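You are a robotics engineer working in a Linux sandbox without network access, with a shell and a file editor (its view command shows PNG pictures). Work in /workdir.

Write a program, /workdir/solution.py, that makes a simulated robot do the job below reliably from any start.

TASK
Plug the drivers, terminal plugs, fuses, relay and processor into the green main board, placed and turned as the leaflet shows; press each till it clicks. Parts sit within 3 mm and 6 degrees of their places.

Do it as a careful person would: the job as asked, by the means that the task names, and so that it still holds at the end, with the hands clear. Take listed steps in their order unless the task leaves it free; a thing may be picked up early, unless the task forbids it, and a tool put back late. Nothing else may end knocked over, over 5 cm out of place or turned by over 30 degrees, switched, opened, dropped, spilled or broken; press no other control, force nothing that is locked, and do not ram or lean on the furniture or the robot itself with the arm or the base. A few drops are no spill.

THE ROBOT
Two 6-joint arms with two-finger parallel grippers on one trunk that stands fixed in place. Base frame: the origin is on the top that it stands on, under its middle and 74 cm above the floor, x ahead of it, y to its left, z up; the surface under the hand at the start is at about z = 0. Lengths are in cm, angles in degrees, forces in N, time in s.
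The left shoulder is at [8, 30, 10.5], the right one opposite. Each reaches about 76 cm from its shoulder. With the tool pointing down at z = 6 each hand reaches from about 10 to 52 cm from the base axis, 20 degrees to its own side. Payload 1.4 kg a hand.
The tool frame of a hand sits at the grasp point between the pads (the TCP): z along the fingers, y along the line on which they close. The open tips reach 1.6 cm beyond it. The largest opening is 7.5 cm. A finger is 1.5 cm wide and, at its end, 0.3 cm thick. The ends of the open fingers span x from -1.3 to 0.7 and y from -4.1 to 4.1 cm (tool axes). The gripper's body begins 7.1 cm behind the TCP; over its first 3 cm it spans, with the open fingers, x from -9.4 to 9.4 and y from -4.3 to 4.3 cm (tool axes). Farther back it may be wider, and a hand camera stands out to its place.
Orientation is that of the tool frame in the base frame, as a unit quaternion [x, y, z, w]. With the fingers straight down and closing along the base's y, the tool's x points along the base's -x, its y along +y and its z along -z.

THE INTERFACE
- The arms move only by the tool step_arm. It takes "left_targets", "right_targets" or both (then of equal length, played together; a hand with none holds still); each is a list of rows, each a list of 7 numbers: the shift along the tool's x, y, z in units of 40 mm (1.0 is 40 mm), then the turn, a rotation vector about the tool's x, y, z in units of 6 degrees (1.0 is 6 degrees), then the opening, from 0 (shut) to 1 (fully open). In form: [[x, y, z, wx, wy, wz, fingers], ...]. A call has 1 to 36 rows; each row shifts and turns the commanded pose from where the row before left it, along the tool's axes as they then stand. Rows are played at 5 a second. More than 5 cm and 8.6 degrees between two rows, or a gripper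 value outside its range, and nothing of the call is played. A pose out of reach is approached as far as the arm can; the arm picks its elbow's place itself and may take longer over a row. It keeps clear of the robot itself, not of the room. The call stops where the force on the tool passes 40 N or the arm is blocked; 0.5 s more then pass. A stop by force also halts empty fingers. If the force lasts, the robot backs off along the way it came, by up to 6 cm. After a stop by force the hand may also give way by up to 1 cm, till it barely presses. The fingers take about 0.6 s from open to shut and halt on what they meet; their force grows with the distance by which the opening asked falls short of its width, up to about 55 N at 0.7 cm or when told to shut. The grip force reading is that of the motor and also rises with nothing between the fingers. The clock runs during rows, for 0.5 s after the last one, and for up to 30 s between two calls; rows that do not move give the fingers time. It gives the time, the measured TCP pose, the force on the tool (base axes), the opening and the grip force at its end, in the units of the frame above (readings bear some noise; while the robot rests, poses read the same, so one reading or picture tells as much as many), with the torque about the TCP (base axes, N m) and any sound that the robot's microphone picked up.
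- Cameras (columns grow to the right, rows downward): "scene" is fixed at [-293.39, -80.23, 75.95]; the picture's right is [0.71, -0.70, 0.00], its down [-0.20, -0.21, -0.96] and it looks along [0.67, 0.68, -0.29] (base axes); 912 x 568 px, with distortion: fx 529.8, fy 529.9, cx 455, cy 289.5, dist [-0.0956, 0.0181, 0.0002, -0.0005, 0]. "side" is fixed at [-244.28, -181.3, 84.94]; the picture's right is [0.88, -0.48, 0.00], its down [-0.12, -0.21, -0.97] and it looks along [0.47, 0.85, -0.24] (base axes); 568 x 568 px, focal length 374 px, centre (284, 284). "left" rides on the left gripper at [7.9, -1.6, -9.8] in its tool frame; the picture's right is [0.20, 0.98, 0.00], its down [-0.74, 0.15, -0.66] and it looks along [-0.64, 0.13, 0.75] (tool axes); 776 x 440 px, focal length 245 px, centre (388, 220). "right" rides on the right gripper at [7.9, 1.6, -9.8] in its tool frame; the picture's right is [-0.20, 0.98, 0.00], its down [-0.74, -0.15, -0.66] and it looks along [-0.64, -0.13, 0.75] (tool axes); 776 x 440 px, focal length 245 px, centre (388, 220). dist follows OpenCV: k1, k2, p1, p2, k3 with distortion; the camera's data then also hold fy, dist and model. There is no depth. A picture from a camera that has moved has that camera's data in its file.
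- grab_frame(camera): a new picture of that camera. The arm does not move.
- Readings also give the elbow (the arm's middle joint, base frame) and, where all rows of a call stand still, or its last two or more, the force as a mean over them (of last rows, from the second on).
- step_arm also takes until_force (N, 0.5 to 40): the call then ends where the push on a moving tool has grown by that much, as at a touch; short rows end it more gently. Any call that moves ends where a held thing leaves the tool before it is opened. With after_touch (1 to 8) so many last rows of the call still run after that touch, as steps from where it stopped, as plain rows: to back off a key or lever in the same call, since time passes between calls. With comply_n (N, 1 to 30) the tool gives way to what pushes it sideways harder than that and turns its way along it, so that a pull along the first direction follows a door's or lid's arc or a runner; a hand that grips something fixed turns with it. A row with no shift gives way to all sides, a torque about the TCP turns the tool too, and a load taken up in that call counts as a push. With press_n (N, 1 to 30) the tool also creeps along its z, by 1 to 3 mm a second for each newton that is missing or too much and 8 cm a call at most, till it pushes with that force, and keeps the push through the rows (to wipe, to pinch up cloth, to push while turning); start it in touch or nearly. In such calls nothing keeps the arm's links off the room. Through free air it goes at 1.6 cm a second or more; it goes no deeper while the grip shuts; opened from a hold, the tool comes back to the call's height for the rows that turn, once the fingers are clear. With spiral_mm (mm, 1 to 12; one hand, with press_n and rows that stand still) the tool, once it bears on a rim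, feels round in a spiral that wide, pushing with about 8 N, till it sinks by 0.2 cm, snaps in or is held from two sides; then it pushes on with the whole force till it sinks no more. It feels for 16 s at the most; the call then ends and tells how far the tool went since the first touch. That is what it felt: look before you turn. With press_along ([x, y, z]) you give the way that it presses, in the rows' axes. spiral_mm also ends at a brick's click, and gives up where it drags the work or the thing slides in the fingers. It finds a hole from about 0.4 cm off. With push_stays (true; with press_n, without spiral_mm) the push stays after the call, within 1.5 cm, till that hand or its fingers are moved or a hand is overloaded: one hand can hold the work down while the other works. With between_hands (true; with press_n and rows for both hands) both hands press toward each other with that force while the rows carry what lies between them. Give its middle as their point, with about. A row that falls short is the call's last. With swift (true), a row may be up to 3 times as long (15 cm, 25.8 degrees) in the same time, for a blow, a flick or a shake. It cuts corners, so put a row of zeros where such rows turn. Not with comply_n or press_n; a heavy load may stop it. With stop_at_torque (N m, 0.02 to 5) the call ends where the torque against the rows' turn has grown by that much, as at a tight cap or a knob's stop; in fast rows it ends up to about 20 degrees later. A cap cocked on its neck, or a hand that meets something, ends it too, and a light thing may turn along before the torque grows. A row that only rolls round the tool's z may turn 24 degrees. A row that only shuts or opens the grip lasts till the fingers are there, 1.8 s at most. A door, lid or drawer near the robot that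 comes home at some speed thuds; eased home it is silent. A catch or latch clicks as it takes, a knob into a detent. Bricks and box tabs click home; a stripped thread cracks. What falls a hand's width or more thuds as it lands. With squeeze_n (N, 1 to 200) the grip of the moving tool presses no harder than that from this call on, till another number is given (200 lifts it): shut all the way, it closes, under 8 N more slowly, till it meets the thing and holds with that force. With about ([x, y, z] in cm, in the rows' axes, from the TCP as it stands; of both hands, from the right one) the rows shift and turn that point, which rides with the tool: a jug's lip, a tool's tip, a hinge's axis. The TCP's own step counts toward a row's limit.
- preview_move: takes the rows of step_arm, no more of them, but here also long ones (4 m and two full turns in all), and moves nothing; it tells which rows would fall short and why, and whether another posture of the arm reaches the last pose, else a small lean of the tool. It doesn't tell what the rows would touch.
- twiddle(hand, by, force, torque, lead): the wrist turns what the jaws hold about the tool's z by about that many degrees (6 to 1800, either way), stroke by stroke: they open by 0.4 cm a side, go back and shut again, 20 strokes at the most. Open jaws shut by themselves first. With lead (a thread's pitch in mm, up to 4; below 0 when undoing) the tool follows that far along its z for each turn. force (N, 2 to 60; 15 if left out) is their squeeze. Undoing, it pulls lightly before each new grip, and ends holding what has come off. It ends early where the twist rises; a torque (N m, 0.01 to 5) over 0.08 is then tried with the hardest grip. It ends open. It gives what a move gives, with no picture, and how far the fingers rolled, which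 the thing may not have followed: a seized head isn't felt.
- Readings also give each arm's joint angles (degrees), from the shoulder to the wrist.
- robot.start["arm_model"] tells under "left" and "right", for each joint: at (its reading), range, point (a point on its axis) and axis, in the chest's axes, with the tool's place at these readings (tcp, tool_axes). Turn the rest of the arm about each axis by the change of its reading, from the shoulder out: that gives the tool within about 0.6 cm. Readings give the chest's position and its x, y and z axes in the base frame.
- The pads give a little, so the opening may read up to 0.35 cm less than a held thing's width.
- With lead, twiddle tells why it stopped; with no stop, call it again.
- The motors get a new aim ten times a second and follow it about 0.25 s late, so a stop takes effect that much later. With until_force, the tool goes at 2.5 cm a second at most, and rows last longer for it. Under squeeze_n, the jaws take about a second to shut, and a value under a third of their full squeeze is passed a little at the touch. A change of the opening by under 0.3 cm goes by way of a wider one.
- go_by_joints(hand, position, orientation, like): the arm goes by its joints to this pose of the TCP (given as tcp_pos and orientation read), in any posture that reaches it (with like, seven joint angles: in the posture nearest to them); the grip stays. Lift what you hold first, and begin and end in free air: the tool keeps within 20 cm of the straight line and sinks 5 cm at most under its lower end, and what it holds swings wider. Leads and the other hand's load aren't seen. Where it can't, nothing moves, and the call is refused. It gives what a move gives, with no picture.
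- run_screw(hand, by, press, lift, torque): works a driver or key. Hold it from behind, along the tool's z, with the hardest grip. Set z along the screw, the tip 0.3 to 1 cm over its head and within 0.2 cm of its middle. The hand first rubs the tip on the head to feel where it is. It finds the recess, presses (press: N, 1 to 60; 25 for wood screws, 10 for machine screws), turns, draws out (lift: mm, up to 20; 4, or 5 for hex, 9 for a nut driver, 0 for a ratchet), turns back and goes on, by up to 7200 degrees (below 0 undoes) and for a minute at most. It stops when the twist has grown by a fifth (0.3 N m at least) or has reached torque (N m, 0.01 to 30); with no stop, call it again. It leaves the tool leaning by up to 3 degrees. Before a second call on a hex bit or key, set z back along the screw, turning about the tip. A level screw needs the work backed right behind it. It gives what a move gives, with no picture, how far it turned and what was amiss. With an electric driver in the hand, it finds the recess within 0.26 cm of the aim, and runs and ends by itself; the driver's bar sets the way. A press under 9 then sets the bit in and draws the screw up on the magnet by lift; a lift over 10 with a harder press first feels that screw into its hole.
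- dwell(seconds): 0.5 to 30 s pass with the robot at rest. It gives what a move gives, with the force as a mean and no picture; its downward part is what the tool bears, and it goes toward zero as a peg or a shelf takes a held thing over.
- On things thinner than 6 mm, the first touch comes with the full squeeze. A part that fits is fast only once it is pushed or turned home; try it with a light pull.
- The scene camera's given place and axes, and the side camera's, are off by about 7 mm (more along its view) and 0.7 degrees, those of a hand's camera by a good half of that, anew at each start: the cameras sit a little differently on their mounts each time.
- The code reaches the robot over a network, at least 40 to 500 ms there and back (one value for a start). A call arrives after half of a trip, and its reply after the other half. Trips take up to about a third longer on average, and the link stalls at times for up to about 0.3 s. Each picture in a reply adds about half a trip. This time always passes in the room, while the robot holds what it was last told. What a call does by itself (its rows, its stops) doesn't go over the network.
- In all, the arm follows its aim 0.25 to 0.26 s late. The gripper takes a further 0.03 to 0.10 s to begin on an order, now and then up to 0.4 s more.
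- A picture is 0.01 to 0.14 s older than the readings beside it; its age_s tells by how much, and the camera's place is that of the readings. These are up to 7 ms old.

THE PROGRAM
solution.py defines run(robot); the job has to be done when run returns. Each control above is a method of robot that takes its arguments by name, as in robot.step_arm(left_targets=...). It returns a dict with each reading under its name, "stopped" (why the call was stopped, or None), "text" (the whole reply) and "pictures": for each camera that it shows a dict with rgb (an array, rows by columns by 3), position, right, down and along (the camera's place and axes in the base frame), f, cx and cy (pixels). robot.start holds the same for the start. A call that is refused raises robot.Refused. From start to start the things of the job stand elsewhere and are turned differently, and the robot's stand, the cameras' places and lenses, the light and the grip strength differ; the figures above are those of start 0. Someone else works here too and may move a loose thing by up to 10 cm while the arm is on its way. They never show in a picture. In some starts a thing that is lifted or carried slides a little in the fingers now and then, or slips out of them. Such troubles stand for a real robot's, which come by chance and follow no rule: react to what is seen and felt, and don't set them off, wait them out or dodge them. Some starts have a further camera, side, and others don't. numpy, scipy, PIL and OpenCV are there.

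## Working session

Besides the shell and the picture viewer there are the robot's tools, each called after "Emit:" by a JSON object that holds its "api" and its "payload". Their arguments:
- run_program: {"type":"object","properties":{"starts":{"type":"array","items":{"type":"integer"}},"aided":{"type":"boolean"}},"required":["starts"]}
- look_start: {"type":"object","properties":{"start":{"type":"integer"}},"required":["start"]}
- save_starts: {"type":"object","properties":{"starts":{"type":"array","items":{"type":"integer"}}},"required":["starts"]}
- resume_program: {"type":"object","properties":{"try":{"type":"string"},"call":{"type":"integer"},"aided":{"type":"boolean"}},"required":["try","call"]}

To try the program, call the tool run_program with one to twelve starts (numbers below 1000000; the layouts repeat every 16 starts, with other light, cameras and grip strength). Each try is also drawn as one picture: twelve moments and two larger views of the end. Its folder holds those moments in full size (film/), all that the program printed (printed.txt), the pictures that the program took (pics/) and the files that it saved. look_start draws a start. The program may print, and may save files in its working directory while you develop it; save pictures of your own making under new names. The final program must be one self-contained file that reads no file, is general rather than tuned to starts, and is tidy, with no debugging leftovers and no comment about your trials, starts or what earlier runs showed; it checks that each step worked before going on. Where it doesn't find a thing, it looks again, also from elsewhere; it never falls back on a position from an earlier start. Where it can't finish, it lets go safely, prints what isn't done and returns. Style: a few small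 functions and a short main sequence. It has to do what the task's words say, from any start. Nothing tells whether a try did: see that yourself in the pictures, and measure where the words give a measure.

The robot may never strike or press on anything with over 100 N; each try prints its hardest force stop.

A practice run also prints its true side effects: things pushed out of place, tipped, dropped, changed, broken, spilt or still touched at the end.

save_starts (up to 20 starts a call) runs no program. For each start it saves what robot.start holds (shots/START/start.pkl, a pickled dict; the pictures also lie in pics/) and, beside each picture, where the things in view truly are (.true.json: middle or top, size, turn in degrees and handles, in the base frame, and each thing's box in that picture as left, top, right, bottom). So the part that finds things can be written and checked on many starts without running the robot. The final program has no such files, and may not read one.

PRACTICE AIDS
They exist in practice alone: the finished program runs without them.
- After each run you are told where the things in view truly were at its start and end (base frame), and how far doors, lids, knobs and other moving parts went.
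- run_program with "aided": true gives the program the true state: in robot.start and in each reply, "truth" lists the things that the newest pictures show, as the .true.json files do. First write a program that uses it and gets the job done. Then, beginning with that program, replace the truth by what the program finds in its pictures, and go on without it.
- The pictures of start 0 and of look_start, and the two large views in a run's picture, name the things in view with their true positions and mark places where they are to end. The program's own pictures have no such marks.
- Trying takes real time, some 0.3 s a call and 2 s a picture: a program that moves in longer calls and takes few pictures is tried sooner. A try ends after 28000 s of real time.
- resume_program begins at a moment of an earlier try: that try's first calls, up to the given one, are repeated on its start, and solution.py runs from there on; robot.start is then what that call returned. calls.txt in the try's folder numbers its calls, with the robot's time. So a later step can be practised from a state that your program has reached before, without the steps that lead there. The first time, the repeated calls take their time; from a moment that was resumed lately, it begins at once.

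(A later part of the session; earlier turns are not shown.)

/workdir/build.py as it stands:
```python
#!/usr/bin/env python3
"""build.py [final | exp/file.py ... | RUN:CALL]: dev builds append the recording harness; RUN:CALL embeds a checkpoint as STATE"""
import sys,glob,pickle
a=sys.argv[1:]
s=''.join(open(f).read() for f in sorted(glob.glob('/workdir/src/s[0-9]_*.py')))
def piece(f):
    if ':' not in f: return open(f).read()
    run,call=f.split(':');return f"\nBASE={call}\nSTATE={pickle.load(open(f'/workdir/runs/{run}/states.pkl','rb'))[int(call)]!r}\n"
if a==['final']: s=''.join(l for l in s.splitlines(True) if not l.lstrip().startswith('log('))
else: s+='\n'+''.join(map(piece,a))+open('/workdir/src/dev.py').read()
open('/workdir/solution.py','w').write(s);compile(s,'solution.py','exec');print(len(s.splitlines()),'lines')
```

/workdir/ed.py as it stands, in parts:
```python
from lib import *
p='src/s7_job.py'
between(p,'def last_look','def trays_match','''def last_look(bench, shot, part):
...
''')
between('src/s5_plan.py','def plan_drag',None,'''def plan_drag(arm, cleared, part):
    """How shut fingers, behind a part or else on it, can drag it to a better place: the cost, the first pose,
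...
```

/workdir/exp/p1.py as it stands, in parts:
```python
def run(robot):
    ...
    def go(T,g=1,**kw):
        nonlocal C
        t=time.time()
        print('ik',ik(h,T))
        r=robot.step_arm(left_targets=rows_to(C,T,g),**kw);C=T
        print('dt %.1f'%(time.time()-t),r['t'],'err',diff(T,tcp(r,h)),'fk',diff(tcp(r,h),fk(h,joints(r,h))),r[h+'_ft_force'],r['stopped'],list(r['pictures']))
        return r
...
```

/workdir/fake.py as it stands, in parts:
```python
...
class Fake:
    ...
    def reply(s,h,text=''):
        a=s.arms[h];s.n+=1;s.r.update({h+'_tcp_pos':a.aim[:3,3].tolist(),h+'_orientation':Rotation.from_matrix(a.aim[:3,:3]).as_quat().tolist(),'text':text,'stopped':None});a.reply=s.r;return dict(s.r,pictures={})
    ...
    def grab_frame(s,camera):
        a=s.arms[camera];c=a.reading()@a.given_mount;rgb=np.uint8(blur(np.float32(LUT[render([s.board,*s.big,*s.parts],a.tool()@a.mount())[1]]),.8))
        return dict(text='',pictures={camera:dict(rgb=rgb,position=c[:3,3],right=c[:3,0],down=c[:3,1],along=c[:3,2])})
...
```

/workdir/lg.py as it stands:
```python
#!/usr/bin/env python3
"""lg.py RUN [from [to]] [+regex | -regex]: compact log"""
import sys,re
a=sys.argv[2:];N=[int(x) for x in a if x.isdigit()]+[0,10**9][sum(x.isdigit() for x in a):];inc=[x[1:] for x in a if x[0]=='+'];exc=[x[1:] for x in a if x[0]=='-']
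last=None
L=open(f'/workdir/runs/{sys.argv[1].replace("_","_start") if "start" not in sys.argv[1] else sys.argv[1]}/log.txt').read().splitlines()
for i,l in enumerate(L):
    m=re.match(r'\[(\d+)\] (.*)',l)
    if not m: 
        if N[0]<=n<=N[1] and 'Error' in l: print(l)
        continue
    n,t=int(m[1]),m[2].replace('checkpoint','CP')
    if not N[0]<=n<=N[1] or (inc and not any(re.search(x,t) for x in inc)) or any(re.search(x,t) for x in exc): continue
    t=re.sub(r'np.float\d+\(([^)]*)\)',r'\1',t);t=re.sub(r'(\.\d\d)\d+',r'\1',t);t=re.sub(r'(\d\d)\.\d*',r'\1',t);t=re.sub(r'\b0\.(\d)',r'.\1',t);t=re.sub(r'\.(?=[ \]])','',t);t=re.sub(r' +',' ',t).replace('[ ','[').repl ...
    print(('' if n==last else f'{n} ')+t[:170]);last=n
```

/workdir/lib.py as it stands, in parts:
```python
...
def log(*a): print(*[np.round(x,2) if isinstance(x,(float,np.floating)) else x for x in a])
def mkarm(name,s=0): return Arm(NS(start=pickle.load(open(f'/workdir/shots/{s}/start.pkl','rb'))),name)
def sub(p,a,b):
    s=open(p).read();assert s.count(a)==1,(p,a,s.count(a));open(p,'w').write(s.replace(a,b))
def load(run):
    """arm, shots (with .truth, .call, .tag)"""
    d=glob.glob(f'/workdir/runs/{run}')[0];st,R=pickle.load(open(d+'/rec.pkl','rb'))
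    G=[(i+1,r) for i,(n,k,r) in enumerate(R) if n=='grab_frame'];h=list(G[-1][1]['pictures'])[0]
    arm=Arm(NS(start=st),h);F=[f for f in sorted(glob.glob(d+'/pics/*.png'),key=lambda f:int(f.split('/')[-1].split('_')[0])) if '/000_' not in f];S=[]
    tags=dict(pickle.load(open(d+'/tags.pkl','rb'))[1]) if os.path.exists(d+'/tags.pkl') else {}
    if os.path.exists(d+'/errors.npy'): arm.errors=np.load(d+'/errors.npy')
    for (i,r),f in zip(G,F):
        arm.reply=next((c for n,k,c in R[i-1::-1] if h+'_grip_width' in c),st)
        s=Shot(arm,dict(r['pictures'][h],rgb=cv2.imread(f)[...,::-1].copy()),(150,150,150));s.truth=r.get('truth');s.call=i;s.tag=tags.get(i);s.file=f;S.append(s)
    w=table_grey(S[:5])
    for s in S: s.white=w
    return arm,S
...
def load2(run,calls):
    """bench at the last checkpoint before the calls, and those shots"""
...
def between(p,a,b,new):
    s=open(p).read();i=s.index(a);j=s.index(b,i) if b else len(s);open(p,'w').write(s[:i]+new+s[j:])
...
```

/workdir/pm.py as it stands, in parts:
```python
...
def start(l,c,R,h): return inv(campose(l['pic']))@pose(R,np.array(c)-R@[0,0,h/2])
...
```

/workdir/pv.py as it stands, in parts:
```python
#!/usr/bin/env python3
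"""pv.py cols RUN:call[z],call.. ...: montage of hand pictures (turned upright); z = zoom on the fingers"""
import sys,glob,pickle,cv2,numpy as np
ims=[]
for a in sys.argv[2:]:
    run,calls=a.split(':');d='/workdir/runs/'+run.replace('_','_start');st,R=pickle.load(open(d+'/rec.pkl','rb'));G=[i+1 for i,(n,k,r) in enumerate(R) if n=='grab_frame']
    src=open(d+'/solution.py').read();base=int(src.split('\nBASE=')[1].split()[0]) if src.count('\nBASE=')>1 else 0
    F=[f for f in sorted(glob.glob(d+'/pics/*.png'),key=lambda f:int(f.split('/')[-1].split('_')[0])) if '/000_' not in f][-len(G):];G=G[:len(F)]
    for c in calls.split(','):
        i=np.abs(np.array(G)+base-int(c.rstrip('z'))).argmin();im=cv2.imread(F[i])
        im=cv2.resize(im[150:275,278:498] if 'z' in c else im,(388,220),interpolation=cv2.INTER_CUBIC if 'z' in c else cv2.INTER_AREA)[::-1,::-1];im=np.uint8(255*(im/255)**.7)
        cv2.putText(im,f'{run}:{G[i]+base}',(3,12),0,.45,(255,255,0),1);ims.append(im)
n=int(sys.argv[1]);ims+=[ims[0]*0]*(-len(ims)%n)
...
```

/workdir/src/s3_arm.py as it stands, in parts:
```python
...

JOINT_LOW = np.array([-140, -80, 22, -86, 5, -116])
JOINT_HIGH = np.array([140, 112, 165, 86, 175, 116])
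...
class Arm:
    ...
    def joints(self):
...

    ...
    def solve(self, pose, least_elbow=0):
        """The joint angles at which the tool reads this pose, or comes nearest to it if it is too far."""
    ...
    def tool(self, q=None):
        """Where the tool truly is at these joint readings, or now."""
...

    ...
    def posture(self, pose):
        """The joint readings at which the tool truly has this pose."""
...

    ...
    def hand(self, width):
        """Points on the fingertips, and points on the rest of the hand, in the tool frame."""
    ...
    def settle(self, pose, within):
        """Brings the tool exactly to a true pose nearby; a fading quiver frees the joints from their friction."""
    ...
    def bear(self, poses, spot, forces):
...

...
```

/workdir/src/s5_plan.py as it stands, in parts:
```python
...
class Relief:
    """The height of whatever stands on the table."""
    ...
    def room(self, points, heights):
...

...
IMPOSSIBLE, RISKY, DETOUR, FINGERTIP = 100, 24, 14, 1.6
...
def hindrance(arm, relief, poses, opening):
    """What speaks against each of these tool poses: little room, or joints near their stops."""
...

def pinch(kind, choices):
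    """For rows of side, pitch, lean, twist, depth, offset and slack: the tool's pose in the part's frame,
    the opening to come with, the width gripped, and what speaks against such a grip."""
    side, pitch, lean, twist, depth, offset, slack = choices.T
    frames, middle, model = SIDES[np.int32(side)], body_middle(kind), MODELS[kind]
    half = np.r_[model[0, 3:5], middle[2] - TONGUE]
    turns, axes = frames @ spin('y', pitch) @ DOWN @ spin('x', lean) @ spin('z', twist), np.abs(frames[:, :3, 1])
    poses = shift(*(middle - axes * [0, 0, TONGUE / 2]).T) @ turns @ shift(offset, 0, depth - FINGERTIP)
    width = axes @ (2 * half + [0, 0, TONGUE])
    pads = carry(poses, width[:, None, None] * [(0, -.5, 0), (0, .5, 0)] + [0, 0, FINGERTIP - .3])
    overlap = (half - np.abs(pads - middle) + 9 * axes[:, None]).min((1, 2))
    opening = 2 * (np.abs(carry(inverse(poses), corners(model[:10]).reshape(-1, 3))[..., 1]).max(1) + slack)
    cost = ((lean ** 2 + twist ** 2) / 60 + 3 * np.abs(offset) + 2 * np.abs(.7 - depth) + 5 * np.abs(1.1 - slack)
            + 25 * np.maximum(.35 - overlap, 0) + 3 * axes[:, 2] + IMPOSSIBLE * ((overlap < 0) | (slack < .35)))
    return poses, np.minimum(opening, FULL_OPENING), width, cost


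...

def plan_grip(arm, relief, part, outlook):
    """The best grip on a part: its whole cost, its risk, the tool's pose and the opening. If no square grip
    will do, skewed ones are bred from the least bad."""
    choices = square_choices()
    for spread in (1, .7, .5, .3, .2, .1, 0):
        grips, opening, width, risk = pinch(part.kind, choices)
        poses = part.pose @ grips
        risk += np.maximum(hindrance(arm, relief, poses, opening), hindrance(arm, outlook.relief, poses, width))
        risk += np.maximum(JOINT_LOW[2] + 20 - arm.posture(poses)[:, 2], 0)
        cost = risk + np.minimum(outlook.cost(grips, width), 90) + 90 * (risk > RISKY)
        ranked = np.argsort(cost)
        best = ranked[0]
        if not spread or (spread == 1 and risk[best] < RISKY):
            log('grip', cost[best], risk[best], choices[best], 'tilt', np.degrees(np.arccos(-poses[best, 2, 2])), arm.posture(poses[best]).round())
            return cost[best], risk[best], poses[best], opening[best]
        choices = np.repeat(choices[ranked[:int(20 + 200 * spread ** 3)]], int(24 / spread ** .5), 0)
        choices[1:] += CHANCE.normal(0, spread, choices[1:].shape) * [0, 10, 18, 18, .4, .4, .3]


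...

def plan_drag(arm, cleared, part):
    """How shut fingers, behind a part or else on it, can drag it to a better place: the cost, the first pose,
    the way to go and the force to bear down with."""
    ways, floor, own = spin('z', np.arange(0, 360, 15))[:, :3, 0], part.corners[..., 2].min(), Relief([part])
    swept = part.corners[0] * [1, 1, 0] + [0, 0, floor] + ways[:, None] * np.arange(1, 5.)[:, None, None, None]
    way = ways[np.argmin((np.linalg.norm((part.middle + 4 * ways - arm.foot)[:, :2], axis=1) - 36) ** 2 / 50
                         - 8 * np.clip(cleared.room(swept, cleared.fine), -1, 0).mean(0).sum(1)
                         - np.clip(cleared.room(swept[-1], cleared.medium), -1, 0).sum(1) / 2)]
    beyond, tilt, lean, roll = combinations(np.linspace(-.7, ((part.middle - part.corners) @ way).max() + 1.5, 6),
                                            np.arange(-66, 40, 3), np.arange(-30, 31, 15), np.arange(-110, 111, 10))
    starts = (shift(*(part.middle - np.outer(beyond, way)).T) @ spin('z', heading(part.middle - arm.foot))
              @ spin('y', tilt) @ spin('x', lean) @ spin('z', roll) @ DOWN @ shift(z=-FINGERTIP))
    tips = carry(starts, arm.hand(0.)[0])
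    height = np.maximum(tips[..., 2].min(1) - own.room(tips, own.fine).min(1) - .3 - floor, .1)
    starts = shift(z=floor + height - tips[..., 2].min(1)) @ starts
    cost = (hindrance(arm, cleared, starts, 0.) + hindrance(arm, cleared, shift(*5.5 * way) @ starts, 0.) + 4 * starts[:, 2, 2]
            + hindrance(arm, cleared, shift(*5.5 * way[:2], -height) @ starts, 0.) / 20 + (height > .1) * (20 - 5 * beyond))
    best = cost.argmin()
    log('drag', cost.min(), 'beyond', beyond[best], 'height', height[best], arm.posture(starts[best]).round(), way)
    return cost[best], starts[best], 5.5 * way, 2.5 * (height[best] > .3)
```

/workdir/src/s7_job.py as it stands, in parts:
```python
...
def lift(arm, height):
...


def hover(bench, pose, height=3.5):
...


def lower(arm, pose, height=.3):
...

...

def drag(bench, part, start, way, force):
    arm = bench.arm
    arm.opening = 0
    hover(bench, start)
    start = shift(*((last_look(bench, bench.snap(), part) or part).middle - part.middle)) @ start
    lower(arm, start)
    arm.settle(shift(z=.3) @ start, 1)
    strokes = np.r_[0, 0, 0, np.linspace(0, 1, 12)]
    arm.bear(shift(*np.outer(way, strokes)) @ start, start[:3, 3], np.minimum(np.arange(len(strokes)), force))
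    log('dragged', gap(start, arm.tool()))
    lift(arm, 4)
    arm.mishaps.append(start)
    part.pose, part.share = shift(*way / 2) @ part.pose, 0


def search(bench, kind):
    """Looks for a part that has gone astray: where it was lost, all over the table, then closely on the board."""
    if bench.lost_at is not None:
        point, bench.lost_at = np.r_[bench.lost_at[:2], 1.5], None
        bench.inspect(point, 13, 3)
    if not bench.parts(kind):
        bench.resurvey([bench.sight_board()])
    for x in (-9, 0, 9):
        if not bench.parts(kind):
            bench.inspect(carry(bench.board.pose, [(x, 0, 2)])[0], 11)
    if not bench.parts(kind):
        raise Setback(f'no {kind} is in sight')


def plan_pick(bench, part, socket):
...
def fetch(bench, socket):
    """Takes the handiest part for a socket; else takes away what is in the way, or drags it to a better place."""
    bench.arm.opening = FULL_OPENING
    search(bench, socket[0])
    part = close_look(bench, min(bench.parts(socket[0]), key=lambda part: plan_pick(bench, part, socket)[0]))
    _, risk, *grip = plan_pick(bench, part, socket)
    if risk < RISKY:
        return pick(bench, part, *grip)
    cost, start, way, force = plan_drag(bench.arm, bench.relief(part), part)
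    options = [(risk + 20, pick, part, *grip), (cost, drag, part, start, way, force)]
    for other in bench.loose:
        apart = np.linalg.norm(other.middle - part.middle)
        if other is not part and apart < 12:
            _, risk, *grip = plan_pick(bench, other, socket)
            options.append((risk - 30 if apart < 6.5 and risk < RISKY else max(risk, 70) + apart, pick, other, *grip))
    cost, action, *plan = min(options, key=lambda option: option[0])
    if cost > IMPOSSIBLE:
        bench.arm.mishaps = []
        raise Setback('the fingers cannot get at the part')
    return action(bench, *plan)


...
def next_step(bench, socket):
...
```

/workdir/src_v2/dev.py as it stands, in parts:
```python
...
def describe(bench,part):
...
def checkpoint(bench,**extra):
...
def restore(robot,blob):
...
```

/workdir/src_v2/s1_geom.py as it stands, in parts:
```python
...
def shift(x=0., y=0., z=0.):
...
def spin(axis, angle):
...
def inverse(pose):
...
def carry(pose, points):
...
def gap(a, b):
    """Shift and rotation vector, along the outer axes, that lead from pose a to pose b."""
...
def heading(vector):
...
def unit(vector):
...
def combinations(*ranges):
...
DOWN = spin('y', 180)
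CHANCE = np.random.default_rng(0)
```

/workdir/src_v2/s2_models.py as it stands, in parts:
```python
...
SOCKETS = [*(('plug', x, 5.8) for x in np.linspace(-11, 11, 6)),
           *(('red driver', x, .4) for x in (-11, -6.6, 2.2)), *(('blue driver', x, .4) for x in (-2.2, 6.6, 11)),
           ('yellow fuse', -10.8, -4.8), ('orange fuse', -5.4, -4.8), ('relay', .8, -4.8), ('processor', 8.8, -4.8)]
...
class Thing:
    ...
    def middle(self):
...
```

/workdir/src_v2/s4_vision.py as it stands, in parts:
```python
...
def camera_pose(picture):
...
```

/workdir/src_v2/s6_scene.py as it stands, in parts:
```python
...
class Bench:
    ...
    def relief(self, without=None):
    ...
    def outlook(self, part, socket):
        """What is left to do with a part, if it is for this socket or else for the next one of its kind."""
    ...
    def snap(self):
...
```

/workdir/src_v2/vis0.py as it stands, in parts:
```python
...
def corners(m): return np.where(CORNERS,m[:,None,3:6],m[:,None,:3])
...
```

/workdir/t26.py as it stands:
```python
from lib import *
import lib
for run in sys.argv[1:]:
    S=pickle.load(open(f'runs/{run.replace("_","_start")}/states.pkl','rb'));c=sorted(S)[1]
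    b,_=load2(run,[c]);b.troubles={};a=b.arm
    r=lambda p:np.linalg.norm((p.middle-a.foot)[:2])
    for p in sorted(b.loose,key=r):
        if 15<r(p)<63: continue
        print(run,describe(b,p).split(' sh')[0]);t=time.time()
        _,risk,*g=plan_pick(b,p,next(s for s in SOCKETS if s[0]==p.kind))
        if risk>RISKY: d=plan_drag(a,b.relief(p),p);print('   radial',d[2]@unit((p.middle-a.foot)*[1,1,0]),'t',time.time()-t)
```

```bash
cd /workdir && export OMP_NUM_THREADS=1 && python3 - <<'E'
from lib import *
between('src/s5_plan.py','def plan_drag',None,'''def drag_way(arm, cleared, part):
    """The direction in which a part can slide to a roomier place in easier reach."""
    ways = spin('z', np.arange(0, 360, 15))[:, :3, 0]
    swept = part.corners[0] * [1, 1, 0] + [0, 0, part.corners[..., 2].min()] + ways[:, None] * np.arange(1, 6.)[:, None, None, None]
    return ways[np.argmin((np.linalg.norm((part.middle + 4 * ways - arm.foot)[:, :2], axis=1) - 36) ** 2 / 50
                          - 8 * np.clip(cleared.room(swept, cleared.fine), -1, 0).mean(0).sum(1)
                          - sum(np.clip(cleared.room(swept[-1], heights), -1, 0).sum(1) for heights in (cleared.medium, cleared.coarse)) / 3)]


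def plan_drag(arm, cleared, part):
    """How shut fingers, behind a part or else on it, can drag it to a better place: the cost, the first pose,
    the way to go and the force to bear down with."""
    way, floor, own = drag_way(arm, cleared, part), part.corners[..., 2].min(), Relief([part])
    beyond, tilt, lean, roll = combinations(np.linspace(-.7, ((part.middle - part.corners) @ way).max() + 2, 6),
                                            np.arange(-66, 40, 3), np.arange(-20, 21, 10), np.arange(-110, 111, 10))
    starts = (shift(*(part.middle - np.outer(beyond, way)).T) @ spin('z', heading(part.middle - arm.foot))
              @ spin('y', tilt) @ spin('x', lean) @ spin('z', roll) @ DOWN @ shift(z=-FINGERTIP))
    tips = carry(starts, arm.hand(0.)[0])
    height = np.maximum(tips[..., 2].min(1) - own.room(tips, own.fine).min(1) - .3 - floor, .1)
    starts, lengths = shift(z=floor + height - tips[..., 2].min(1)) @ starts, np.array([2.5, 4, 5.5])
    ends = np.array([hindrance(arm, cleared, shift(*length * way) @ starts, 0.) + 3 * (5.5 - length) for length in lengths])
    cost = (hindrance(arm, cleared, starts, 0.) + ends.min(0) + hindrance(arm, cleared, shift(*4 * way[:2], -height) @ starts, 0.) / 20
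            + stretch(arm, starts) / 2 + 4 * starts[:, 2, 2] + (height > .3) * (22 - 5 * beyond))
    best = cost.argmin()
    log('drag', cost.min(), 'beyond', beyond[best], 'height', height[best], arm.posture(starts[best]).round(), lengths[ends[:, best].argmin()] * way)
    return cost[best], starts[best], lengths[ends[:, best].argmin()] * way, 2.5 if height[best] > .3 else .6
''')
sub('src/s5_plan.py',"""        risk += np.maximum(JOINT_LOW[2] + 20 - arm.posture(poses)[:, 2], 0)
""","")
sub('src/s5_plan.py',"hindrance(arm, outlook.relief, poses, width))\n","hindrance(arm, outlook.relief, poses, width)) + stretch(arm, poses)\n")
sub('src/s5_plan.py',"def pinch(",'''def stretch(arm, poses):
    """What speaks against reaching so far that little is left for corrections."""
    return np.maximum(JOINT_LOW[2] + 20 - arm.posture(poses)[:, 2], 0)


def pinch(''')
E
python3 t26.py 027_0 027_10 027_7 029_2| grep -B2 -A1 ^drag; grep -n "CP\|checkpoint" runs/029_start10/log.txt | sed -n 3,7p; python3 - <<'E'
import pickle
s=pickle.load(open('/workdir/shots/0/start.pkl','rb'));print([j['range'] for j in s['arm_model']['left']['joints']] if 'joints' in s['arm_model']['left'] else s['arm_model']['left'])
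E
```

```text
027_0 red driver at [76.85 39.4   0.85] r 71 up [-0.07 -0.08  0.99] yaw -32
grip 273.62 167.37 [  0.   -53.8  -21.48 -16.34  -0.47  -0.32   0.92] tilt 56.65 [-11.  76.  22.  29.  76.  -8.]
drag 18.8 beyond 2.17 height 1.89 [ -7.  68.  41.  23. 100.  91.] [-1.42  5.31  0.  ]
   radial -0.7125585295234679 t 2.7241475582122803
--
027_10 yellow fuse at [77.35 30.38  0.4 ] r 71 up [ 0.01 -1.    0.06] yaw -164
grip 279.19 161.24 [  5.   123.12  -1.86 -18.02  -0.43   0.51   1.08] tilt 56.9 [  3.  71.  36.  22. 107.  27.]
drag 8.17 beyond -0.7 height 0.27 [ -3.  73.  29.  34.  67. -84.] [-1.42  5.31  0.  ]
   radial -1.395275245351738 t 2.6382312774658203
--
027_7 orange fuse at [69.51 49.23  0.33] r 66 up [ 0.03 -1.    0.08] yaw -32
grip 140.21 25.68 [   1.   -135.34   16.58   12.41   -0.22    0.06    1.27] tilt 47.65 [-14.  64.  39.  26. 105.  22.]
drag -2.37 beyond -0.7 height 0.21 [-23.  63.  43.  25.  75.  40.] [-5.31 -1.42  0.  ]
   radial -5.497142369771563 t 3.4422249794006348
029_2 yellow fuse at [70.41 40.61  0.45] r 65 up [0.03 1.   0.03] yaw -34
grip 268.67 148.49 [  5.   -47.11 -13.56 -20.06  -0.11   0.06   1.17] tilt 48.58 [-15.  63.  44.  28.  68. -11.]
drag 0.45 beyond 2.07 height 0.28 [-11.  63.  45.  30.  89.  61.] [-2.75  4.76  0.  ]
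   radial -1.9389824353980352 t 3.3935115337371826
50:[55] checkpoint 55 t=172.2 ('yellow fuse', -10.8, -4.8)
81:[91] checkpoint 91 t=281.2 ('yellow fuse', -10.8, -4.8)
92:[103] checkpoint 103 t=315.9 ('yellow fuse', -10.8, -4.8)
103:[113] checkpoint 113 t=347.9 ('yellow fuse', -10.8, -4.8)
114:[127] checkpoint 127 t=383.4 ('yellow fuse', -10.8, -4.8)
{'at': [0.37, 25.84, 0.0, 75.71, 80.45, 89.84, 0.48], 'range': [[-148.0, 173.0], [-88.0, 118.0], [0.0, 0.0], [2.0, 175.0], [-88.0, 88.0], [2.0, 178.0], [-118.0, 118.0]], 'point': [[6.0, 30.0, -4.09], [8.0, 29.98, 0.0], [8.0, 29.98, 0.0], [19.51, 29.91, 23.76], [44.71, 29.75, 24.74], [48.4, 29.73, 17.21], [44.33, 29.75, 13.82]], 'axis': [[0.0, 0.0, -1.0], [0.0064, 1.0, 0.0], [0.0, 0.0, 0.0], [0.0064, 1.0, 0.0], [0.0064, 1.0, 0.0], [0.9994, -0.0064, -0.0348], [0.0348, 0.0025, 0.9994]], 'slides': [False, False, False, False, False, False, False], 'tcp': [39.48, 29.7, 0.88], 'tool_axes': [[-0.9994, -0.0019, 0.0348], [-0.002, 1.0, -0.0024], [-0.0348, -0.0025, -0.9994]]}
```

```bash
cd /workdir && export OMP_NUM_THREADS=1 && python3 - <<'E'
from lib import *
p='src/s5_plan.py'
sub(p,"""    beyond, tilt, lean, roll = combinations(np.linspace(-.7, ((part.middle - part.corners) @ way).max() + 2, 6),
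                                            np.arange(-66, 40, 3), np.arange(-20, 21, 10), np.arange(-110, 111, 10))
""","""    rear = ((part.middle - part.corners[0]) @ way).max()
    beyond, tilt, lean, roll = combinations(np.linspace(-.7, rear + 2, 6), np.arange(-66, 40, 3), np.arange(-20, 21, 10), np.arange(-110, 111, 10))
""")
sub(p,"(height > .3) * (22 - 5 * beyond))","7 * np.maximum(rear + 1.3 - beyond, 0) + 4 * height)")
sub(p,"2.5 if height[best] > .3 else .6","2.5 if height[best] > .1 else .6")
E
python3 t26.py 027_0 027_10 027_7 029_2| grep ^drag
cat > exp/far3.py <<'E'

LIMIT=900
def run(robot):
    bench,_=restore(robot,STATE);bench.troubles={};arm=bench.arm;arm.mishaps=[]
    arm.opening=0
    q=np.array([-0.72,77.71,22.,33.78,74.17,-91.88]);start=arm.tool(q)
    hover(bench,start);lower(arm,start);arm.settle(shift(z=.3)@start,1);log(arm.joints(),arm.droop)
    strokes = np.r_[0, 0, 0, np.linspace(0, 1, 12)];P=shift(*np.outer([-5.5,0,0], strokes)) @ start;F=np.minimum(np.arange(len(strokes)), 2.5)
    for i in range(0,15,3):
        arm.bear(P[i:i+3], start[:3, 3], F[i:i+3]);log(arm.solve(arm.aim),arm.joints(),arm.tool()[:3,3],arm.reply['left_ft_force']);bench.snap()
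    robot.grab_frame(camera='scene')
    lift(arm,4)
    socket=SOCKETS[12]
    for _ in range(5):
        if arm.held: break
        try:
            log(checkpoint(bench), socket);next_step(bench,socket)
        except (Setback, robot.Refused) as e: log('SETBACK',e)
E
./build.py exp/far3.py 029_start10:91
```

```text
drag 19.51 beyond 2.78 height 1.55 [-9. 70. 37. 24. 88. 89.] [-1.42  5.31  0.  ]
drag 28.46 beyond 0.97 height 0.46 [  1.  72.  33.  28.  81. -71.] [-1.42  5.31  0.  ]
drag -1.28 beyond 4.02 height 0.1 [-19.  65.  45.  17.  68. -88.] [-5.31 -1.42  0.  ]
drag 2.51 beyond 2.99 height 0.1 [ -9.  63.  44.  33.  71. -77.] [-2.75  4.76  0.  ]
1759 lines
```

Emit:
{"api": "resume_program", "payload": {"try": "029_start10", "call": 91, "aided": true}}

```text
start 10: the program ran to its end; ended at 452 s after 66 calls; force stops 1, the hardest at 40 N; side effects: none; picture: runs/030_start10/film.png
truly, at the start (base frame, cm): green main board middle [32.6, 28.3, 1.4], turned -52.0 degrees; motor driver middle [48.9, 15.3, 1.2], turned 156.0 degrees; motor driver middle [71.9, 27.8, 1.2], turned 118.0 degrees; motor driver middle [54.7, 56.0, 1.2], turned 90.0 degrees; motor driver middle [53.1, 40.2, 2.2], turned -75.0 degrees; motor driver middle [50.6, 30.3, 1.1], turned -19.0 degrees; motor driver middle [49.1, 52.6, 1.2], turned 118.0 degrees; terminal plug middle [15.9, 9.7, 2.3], turned -32.0 degrees; terminal plug middle [30.1, 9.1, 1.3], turned -146.0 degrees; terminal plug middle [55.1, 13.4, 1.3], turned 128.0 degrees; terminal plug middle [11.7, -3.1, 1.3], turned -70.0 degrees; terminal plug middle [41.4, -1.6, 1.3], turned 1.0 degrees; terminal plug middle [47.2, 9.0, 1.3], turned 108.0 degrees; plug-in fuse middle [75.5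, 30.2, 0.4], turned 16.0 degrees; plug-in fuse middle [63.4, 30.9, 1.4], turned 89.0 degrees; power relay middle [26.3, -4.1, 2.6], turned -1.0 degrees
truly, at the end (base frame, cm): green main board middle [32.6, 28.3, 1.4], turned -52.0 degrees; motor driver middle [48.9, 15.3, 1.2], turned 156.0 degrees; motor driver middle [37.9, 3.9, 1.2], turned 150.0 degrees; motor driver middle [54.7, 56.0, 1.2], turned 90.0 degrees; motor driver middle [53.1, 40.2, 2.2], turned -75.0 degrees; motor driver middle [49.1, 52.6, 1.2], turned 118.0 degrees; terminal plug middle [15.9, 9.7, 2.3], turned -32.0 degrees; terminal plug middle [30.1, 9.1, 1.3], turned -146.0 degrees; terminal plug middle [53.0, 11.8, 0.7], turned 127.0 degrees; terminal plug middle [11.7, -3.1, 1.3], turned -70.0 degrees; terminal plug middle [41.4, -1.6, 1.3], turned 1.0 degrees; terminal plug middle [44.3, 7.6, 0.7], turned 131.0 degrees; plug-in fuse middle [75.7, 30.2, 0.4], turned 16.0 degrees; power relay middle [26.3, -4.1, 2.6], turned -1.0 degrees; processor module middle [32.4, -10.5, 1.1], turned -18.0 degrees; drive unit parts board middle [57.6, 37.2, 1.0], turned -134.0 degrees
real 242 s, cpu 54 s
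```

```bash
cd /workdir; ./lg.py 030_10 0 999 -upset -sight -press -hold -check -CP '-^grip' -calib | grep -v "stock [^y]" | cut -c1-170; ./pv.py 3 030_10:97,99,101,103,105
```

```text
95 [-.84 75 24 32 74 -92] [.12 1.62 -2.85 1.62 0 .26]
96 [-.59 80 22 37 74 -91] [-.93 79 19 35 74 -91] [77 31 1.93] [7.0, .9, 2.2]
98 [-.61 72 35 30 74 -91] [-.67 70 35 23 74 -91] [78 30 4.43] [-.9, .4, 2.7]
100 [-.63 66 48 24 74 -91] [-.67 61 46 13 74 -92] [78 30 10] [1.3, .5, 7.9]
102 [-.65 61 57 20 74 -91] [-.73 59 57 11 74 -92] [75 30 4.94] [-2.8, -1.1, 2.7]
104 [-.67 57 65 16 74 -90] [-.7 56 65 12 74 -91] [72 30 1.22] [2.3, .5, .2]
112 stock yellow fuse .25 [77 29 1.4] True yellow fuse at [77 30 .82] r 72 up [.03 1 -0] yaw 16 sh .85 cv 1.19 | d [.19 -.22 .15] tilt 90/90 dyaw -0
drag 17 beyond 1.84 height .46 [2 75 32 18 111 50] [-4.76 -2.75 0]
115 last look [1.14 -.49 .64 -.01 .01 .06] yellow fuse at [78 29 1.02] r 73 up [0 1 0] yaw 16 sh .01 cv -.84 | d [1.34 -.72 .34] tilt 90/90 dyaw -0
118 dragged [-4.52 -1.81 -.04 -.2 -1.6 1.57]
124 stock yellow fuse .25 [78 29 1.4] True yellow fuse at [78 30 .7] r 72 up [.03 1 -.04] yaw 16 sh .88 cv 1.20 | d [.77 -.07 .03] tilt 92/90 dyaw -0
drag 30 beyond .99 height .46 [4 73 37 17 93 -79] [-4.76 -2.75 0]
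127 last look [.17 .03 .28 -.52 -.72 -.24] yellow fuse at [78 30 .68] r 73 up [.01 1 .01] yaw 16 sh .71 cv .94 | d [.93 -.04 0] tilt 89/90 dyaw -0
130 dragged [-4.53 -2.29 -.8 -.24 .34 .66]
135 stock yellow fuse .25 [77 29 1.4] True yellow fuse at [77 30 .68] r 72 up [.03 1 0] yaw 16 sh .85 cv 1.11 | d [.11 -.27 .01] tilt 90/90 dyaw -0
drag 24 beyond .15 height .46 [2 69 41 24 111 90] [-4.76 -2.75 0]
137 last look [.41 .07 .32 .09 -.28 .65] yellow fuse at [78 30 .7] r 72 up [.01 1 -0] yaw 17 sh .76 cv .97 | d [.54 -.2 .03] tilt 90/90 dyaw 1
140 dragged [-4.85 -2.07 -.84 -.14 .07 .81]
145 stock yellow fuse .26 [77 30 1.4] True yellow fuse at [77 30 .81] r 72 up [-.01 -1 .01] yaw -164 sh .82 cv 1.14 | d [-.18 -.13 .15] tilt 90/90 dyaw -0
drag 30 beyond .15 height .46 [4 72 35 29 93 -99] [-4.76 -2.75 0]
146 SAYS stopped in row 8 (left hand): the arm was blocked; the commanded pose is now the measured one
SETBACK stopped in row 8 (left hand): the arm was blocked; the commanded pose is now the measured one
153 stock yellow fuse .25 [78 29 1.4] True yellow fuse at [78 30 1.01] r 72 up [-.02 -1 .02] yaw -164 sh .76 cv 1.15 | d [.65 -.35 .34] tilt 89/90 dyaw -0
drag 40 beyond -.7 height .56 [-2 72 32 24 88 27] [-5.5 0 0]
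155 last look [-.12 .66 .48 .35 0 -1.49] yellow fuse at [78 30 1.49] r 72 up [-.02 -1 .02] yaw -166 sh .59 cv -.68 | d [.49 .31 .82] tilt 89/90 dyaw -2
157 SAYS stopped in row 3 (left hand): the force on the tool passed its limit at 40 N (the readings are from after the stop); the commanded pose is now the measured one
SETBACK stopped in row 3 (left hand): the force on the tool passed its limit at 40 N (the readings are from after the stop); the commanded pose is now the measured one
```

View /workdir/pics/a.png

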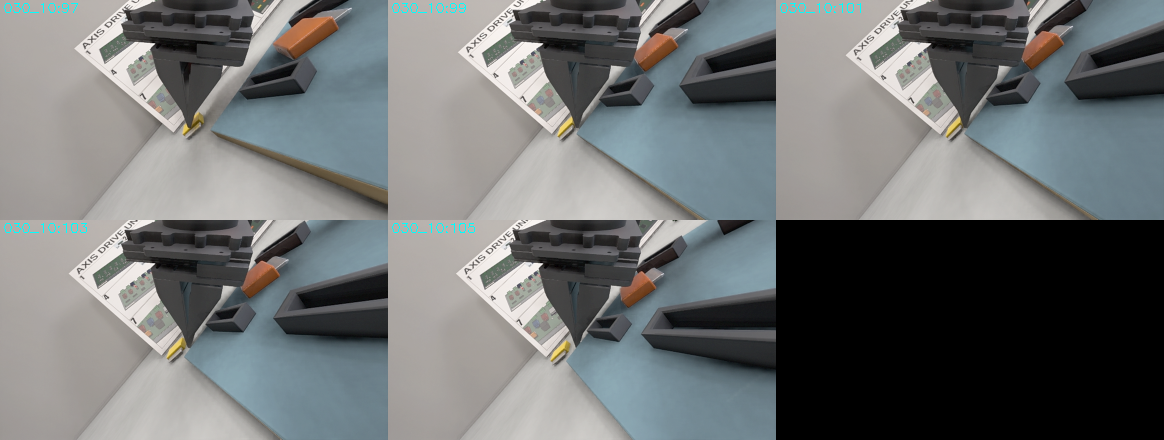

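```bash
cd /workdir && export OMP_NUM_THREADS=1 && python3 - <<'E'
from lib import *
st,R=pickle.load(open('runs/030_start10/rec.pkl','rb'));a=mkarm('left',10)
for i,(n,k,r) in enumerate(R[2:17]):
    if n=='grab_frame': print(i+94,'   pic',a.solve(camera_pose(r['pictures']['left'])@inverse(a.given_mount)),r['text'][:60].replace('\n',' '))
    else: print(i+94,r['t'],len(k.get('left_targets',[])),r['left_joint angles'],r['left_ft_force'],r['left_ft_torque'])
E
sed -n 1,30p runs/030_start10/printed.txt; ls runs/030_start10 runs/030_start10/film
```

```text
94 289.6 4 [-0.8, 77.7, 0.0, 22.8, 34.0, 74.1, -92.0] [10.5, -0.2, -2.5] [-0.01, 0.06, 0.02]
95 291.8 7 [-0.8, 75.4, 0.0, 25.5, 32.1, 74.2, -92.1] [6.4, -0.1, -0.3] [-0.03, 0.09, 0.01]
96 293.2 3 [-0.9, 78.8, 0.0, 20.7, 34.6, 74.3, -91.9] [7.0, 0.9, 2.2] [-0.02, 0.0, 0.07]
97    pic [ -0.78  78.34  21.54  33.65  74.4  -91.91] taken
98 294.8 3 [-0.7, 70.3, 0.0, 35.7, 23.5, 74.9, -91.9] [-0.9, 0.4, 2.7] [0.04, 0.03, 0.07]
99    pic [ -0.65  68.96  36.71  22.88  74.92 -91.91] taken
100 296.4 3 [-0.7, 61.8, 0.0, 46.4, 13.2, 74.8, -92.3] [1.3, 0.5, 7.9] [0.01, 0.09, 0.15]
101    pic [ -0.66  61.8   47.48  13.23  74.93 -92.31] taken
102 298.1 3 [-0.7, 59.3, 0.0, 57.2, 11.6, 74.8, -92.1] [-2.8, -1.1, 2.7] [0.03, -0.19, 0.05]
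103    pic [ -0.65  59.37  57.54  13.39  74.91 -92.  ] taken
104 299.7 3 [-0.7, 57.0, 0.0, 65.0, 13.1, 74.7, -91.7] [2.3, 0.5, 0.2] [0.07, -0.06, 0.02]
105    pic [ -0.67  56.88  65.28  12.75  74.79 -91.68] taken
real 242 s, cpu 54 s
runs/030_start10:
calls.txt
film
film.png
log.txt
pics
printed.txt
rec.pkl
solution.py
states.pkl

runs/030_start10/film:
00_0s.png
01_16s.png
02_33s.png
03_68s.png
04_86s.png
05_153s.png
06_170s.png
07_205s.png
08_270s.png
09_323s.png
10_388s.png
11_452s.pngTraceback (most recent call last):
  File "<stdin>", line 4, in <module>
KeyError: 'left'
```

```bash
cd /workdir && ls runs/030_start10/pics | head -50 | tr '\n' ' '; for f in $(ls runs/030_start10/pics/*left.json | head -7); do echo $f $(python3 -c "import json;d=json.load(open('$f'));print(d['position'],d['along'],d.get('age_s'))"); done; sed -n 92,108p runs/030_start10/calls.txt | cut -c1-100
```

```text
122_left.json 122_left.png 124_left.json 124_left.png 126_left.json 126_left.png 128_left.json 128_left.png 130_left.json 130_left.png 131_scene.json 131_scene.png 135_left.json 135_left.png 137_left.json 137_left.png 141_left.json 141_left.png 148_left.json 148_left.png 151_left.json 151_left.png 154_left.json 154_left.png 161_left.json 161_left.png 163_left.json 163_left.png 166_left.json 166_left.png 172_left.json 172_left.png 174_left.json 174_left.png 181_left.json 181_left.png 183_left.json 183_left.png 186_left.json 186_left.png runs/030_start10/pics/122_left.json [70.56, 40.94, 4.73] [0.4877, -0.8201, -0.2993] 0.036
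runs/030_start10/pics/124_left.json [70.41, 40.88, 7.45] [0.5158, -0.8159, -0.2614] 0.048
runs/030_start10/pics/126_left.json [70.14, 40.89, 10.33] [0.538, -0.8163, -0.2105] 0.02
runs/030_start10/pics/128_left.json [67.49, 40.84, 6.15] [0.5066, -0.8163, -0.2775] 0.032
runs/030_start10/pics/130_left.json [65.21, 40.81, 3.89] [0.4846, -0.8169, -0.3129] 0.027
runs/030_start10/pics/135_left.json [66.7, 33.88, 17.88] [0.751, -0.4617, -0.4721] 0.043
runs/030_start10/pics/137_left.json [75.86, 17.29, 16.37] [0.1032, 0.9865, -0.1269] 0.044
92 287.2 s step_arm
93 288.1 s go_by_joints
94 289.6 s step_arm
95 291.8 s step_arm
96 293.2 s step_arm
97 293.4 s grab_frame
98 294.8 s step_arm
99 295.1 s grab_frame
100 296.4 s step_arm
101 296.6 s grab_frame
102 298.1 s step_arm
103 298.3 s grab_frame
104 299.7 s step_arm
105 299.9 s grab_frame
106 300.2 s grab_frame
107 302.0 s step_arm
108 305.8 s step_arm
```

```bash
cd /workdir && export OMP_NUM_THREADS=1
python3 - <<'E'
from lib import *
p='src/s5_plan.py'
sub('src/s3_arm.py',"[-140, -80, 22,","[-140, -80, 30,")
sub(p,"return np.maximum(JOINT_LOW[2] + 20 - arm.posture(poses)[:, 2], 0)","return np.maximum(JOINT_LOW[2] + 13 - arm.posture(poses)[:, 2], 0)")
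between(p,'def drag_way',None,'''def raking(arm, cleared, part, choices):
    """For rows of direction, length, gap behind the part, tilt, lean and roll: the pose in which shut fingers
    begin to rake the part, the way that they go, and what speaks against it."""
    direction, length, behind, tilt, lean, roll = choices.T
    ways, own, (floor, top) = spin('z', direction)[:, :3, 0], Relief([part]), np.sort(part.corners[..., 2], None)[[0, -1]]
    rear = np.r_[part.middle[:2], floor] - ways * (ways @ (part.middle - part.corners[0]).T).max(1, keepdims=True)
    starts = (shift(*(rear - ways * behind[:, None]).T) @ spin('z', heading(part.middle - arm.foot))
              @ spin('y', tilt) @ spin('x', lean) @ spin('z', roll) @ DOWN @ shift(z=-FINGERTIP))
    tips = carry(starts, arm.hand(0.)[0])
    height, ramp = (np.maximum(tips[..., 2].min(1) - own.room(tips + ahead[:, None], own.fine).min(1) - floor, 0)
                    for ahead in (0 * ways, ways * np.maximum(behind - .9, 0)[:, None]))
    starts = shift(z=floor + np.maximum(height - .3, 0) - tips[..., 2].min(1)) @ starts
    swept = part.corners[0] * [1, 1, 0] + [0, 0, floor] + np.multiply.outer([.25, .5, .75, 1], ways * length[:, None])[:, :, None]
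    crowding = [np.clip(-cleared.room(swept, heights), 0, 1).sum(2) for heights in (cleared.fine, cleared.medium, cleared.coarse)]
    now, then = ((np.linalg.norm((place - arm.foot)[..., :2], axis=-1) - 36) ** 2 / 20 for place in (part.middle, swept[-1].mean(1)))
    ways = ways * length[:, None]
    cost = (hindrance(arm, cleared, starts, 0.) + hindrance(arm, cleared, shift(*ways.T[:2], -height / 3) @ starts, 0.) + stretch(arm, starts)
            + 4 * starts[:, 2, 2] + 8 * np.abs(1.5 - behind) + 2 * np.abs(5 - length) + ramp / (top - floor) * (10 + 15 * np.abs(starts[:, 2, 1]))
            + 8 * crowding[0].mean(0) + (crowding[1][-1] + crowding[2][-1]) / 2 + then - now)
    return starts, ways, cost


def plan_rake(arm, cleared, part):
    """The best way to rake a part to a roomier place in easier reach: its cost, the first pose and the way to go."""
    choices = CHANCE.uniform((0, 3, -2, -66, -25, -115), (360, 6, 2, 40, 25, 115), (15000, 6))
    for spread in (1, .7, .5, .3, .2, .1):
        starts, ways, cost = raking(arm, cleared, part, choices)
        log('rake', cost.min(), choices[cost.argmin()], arm.posture(starts[cost.argmin()]).round(), ways[cost.argmin()]) if spread < .2 else 0
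        choices = bred(choices, cost, spread, (20, 1, .6, 6, 10, 20))
    return cost.min(), starts[cost.argmin()], ways[cost.argmin()]
''')
sub(p,"""        ranked = np.argsort(cost)
        best = ranked[0]
""","""        best = cost.argmin()
""")
sub(p,"""        choices = np.repeat(choices[ranked[:int(20 + 200 * spread ** 3)]], int(24 / spread ** .5), 0)
        choices[1:] += CHANCE.normal(0, spread, choices[1:].shape) * [0, 10, 18, 18, .4, .4, .3]
""","""        choices = bred(choices, cost, spread, (0, 10, 18, 18, .4, .4, .3))
""")
sub(p,"def plan_grip(",'''def bred(choices, cost, spread, scales):
    """The cheapest choice, and chance variants of the cheaper ones."""
    choices = np.repeat(choices[np.argsort(cost)[:int(20 + 200 * spread ** 3)]], int(24 / spread ** .5), 0)
    choices[1:] += CHANCE.normal(0, spread, choices[1:].shape) * scales
    return choices


def plan_grip(''')
p='src/s7_job.py'
between(p,'def drag(','def search','''def rake(bench, part, start, way):
    arm = bench.arm
    arm.opening = 0
    hover(bench, start)
    lower(arm, start)
    arm.settle(shift(z=.3) @ start, 1)
    strokes = np.r_[0, 0, 0, np.linspace(0, 1, 12)]
    arm.bear(shift(*np.outer(way, strokes)) @ start, start[:3, 3], np.minimum(np.arange(len(strokes)), 1.5))
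    log('raked', gap(start, arm.tool()), bench.snap() and '')
    lift(arm, 4)
    arm.mishaps.append(start)
    part.pose, part.share = shift(*way / 2) @ part.pose, 0


''')
sub(p,"""    cost, start, way, force = plan_drag(bench.arm, bench.relief(part), part)
    options = [(risk + 20, pick, part, *grip), (cost, drag, part, start, way, force)]""","""    cost, *stroke = plan_rake(bench.arm, bench.relief(part), part)
    options = [(risk + 15, pick, part, *grip), (cost, rake, part, *stroke)]""")
sub(p,"or drags it to","or rakes it to")
E
cat > t26.py <<'E'
from lib import *
for run in sys.argv[1:]:
    run,c=(run+':0').split(':')[:2];S=pickle.load(open(f'runs/{run.replace("_","_start")}/states.pkl','rb'));c=int(c) or sorted(S)[1]
    b,_=load2(run,[c]);b.troubles={};a=b.arm;a.mishaps=[]
    r=lambda p:np.linalg.norm((p.middle-a.foot)[:2])
    for p in sorted(b.loose,key=r):
        if 12<r(p)<64: continue
        print(run,describe(b,p).split(' sh')[0]);t=time.time()
        _,risk,*g=plan_pick(b,p,next(s for s in SOCKETS if s[0]==p.kind))
        if risk>RISKY or r(p)<10: d=plan_rake(a,b.relief(p),p);print('   radial',d[2]@unit((p.middle-a.foot)*[1,1,0]),'t',time.time()-t)
E
python3 t26.py 027_0 029_10:131 027_7 029_2 027_12
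```

```text
027_0 blue driver at [72.14 41.49  0.68] r 67 up [-0.72  0.02  0.7 ] yaw -6
grip 34.29 5.82 [  0.  -96.    0.    0.   -0.3   0.    1.1] tilt 50.35 [-13.  64.  41.  28.  75. -13.]
027_0 blue driver at [74.42 32.52  0.84] r 68 up [ 0.05 -0.06  1.  ] yaw 139
grip 32.75 17.05 [  2.   -50.4  -16.12   7.24  -0.12   0.07   1.1 ] tilt 52.23 [ -5.  66.  39.  28.  69. -36.]
027_0 red driver at [76.85 39.4   0.85] r 71 up [-0.07 -0.08  0.99] yaw -32
grip 273.59 167.34 [  0.   -53.95 -23.69 -16.44  -0.4   -0.39   1.19] tilt 57.39 [-10.  72.  30.  24.  78.  -7.]
rake 27.4 [272.     4.44   0.78 -59.2   18.66  45.44] [ -7.  67.  44.  12. 108.  46.] [ 0.15 -4.44  0.  ]
   radial -0.43033669375532463 t 2.494036912918091
029_10 yellow fuse at [75.28 30.13  0.38] r 69 up [ 0.  1. -0.] yaw 15
grip 160.93 38.79 [  5.   -48.98   2.63   0.02  -0.75   0.58   0.45] tilt 49.04 [  2.  71.  30.  36. 100.  10.]
rake -2.6 [241.69   5.5    1.46 -54.37  14.47  46.8 ] [ -1.  67.  43.  20. 103.  45.] [-2.61 -4.85  0.  ]
   radial -2.61903821091332 t 2.862025499343872
027_7 red driver at [70.48 29.15  1.18] r 64 up [-0.05  0.02  1.  ] yaw 1
grip 11.31 4.88 [  0.  -45.    0.    0.   -0.3   0.    1.1] tilt 45.0 [ 1. 56. 51. 23. 90.  5.]
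027_7 orange fuse at [69.51 49.23  0.33] r 66 up [ 0.03 -1.    0.08] yaw -32
grip 142.69 28.1 [   1.   -134.28   19.9    17.63   -0.05   -0.08    1.03] tilt 47.69 [-15.  64.  40.  24. 101.  16.]
rake -14.5 [190.89   5.     1.51 -46.46 -19.57 -85.58] [-18.  66.  43.  21.  68. -83.] [-4.91 -0.95  0.  ]
   radial -4.977280568170607 t 3.0826289653778076
029_2 yellow fuse at [70.41 40.61  0.45] r 65 up [0.03 1.   0.03] yaw -34
grip 268.05 147.57 [  5.   -48.33 -11.04 -15.88  -0.43   0.29   1.16] tilt 49.27 [-15.  63.  44.  28.  65. -16.]
rake -1.82 [131.43   4.95   1.42 -42.96   5.99  65.82] [-9. 63. 45. 28. 97. 69.] [-3.27  3.71  0.  ]
   radial -2.627324241188351 t 3.223353624343872
027_12 red driver at [ 12.57 -32.08   0.58] r 7 up [-0.12  0.01  0.99] yaw -64
grip 16.87 16.49 [ 1.   21.07 -5.49  0.72 -0.25 -0.7   1.  ] tilt 23.67 [ -2.  -5. 140.  66.  91. -28.]
rake 10.67 [100.66   0.9    1.63  18.11  26.91  15.73] [-47.   4. 138.  65.  77. -45.] [-0.17  0.88  0.  ]
   radial -0.42448462811442716 t 4.726404190063477
027_12 red driver at [ 16.16 -25.62   1.19] r 11 up [-0.02 -0.01  1.  ] yaw 107
grip 4.47 3.19 [ 3.   24.    0.    0.   -0.15  0.    1.1 ] tilt 24.0 [ 20.   5. 131.  66.  90.   2.]
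027_12 plug at [ 69.53 -42.67   0.99] r 65 up [-0.02 -0.08  1.  ] yaw -54
grip 32.18 15.84 [  0.   -54.     0.     0.    -0.15   0.     1.1 ] tilt 54.0 [ -3.  68.  33.  36. 131.  36.]
027_12 plug at [ 68.92 -49.35   0.79] r 66 up [ 0.02 -0.15  0.99] yaw -135
grip 44.13 21.48 [  1.   -57.     0.     0.    -0.15   0.     1.1 ] tilt 48.37 [-12.  68.  30.  36. 117.  22.]
```

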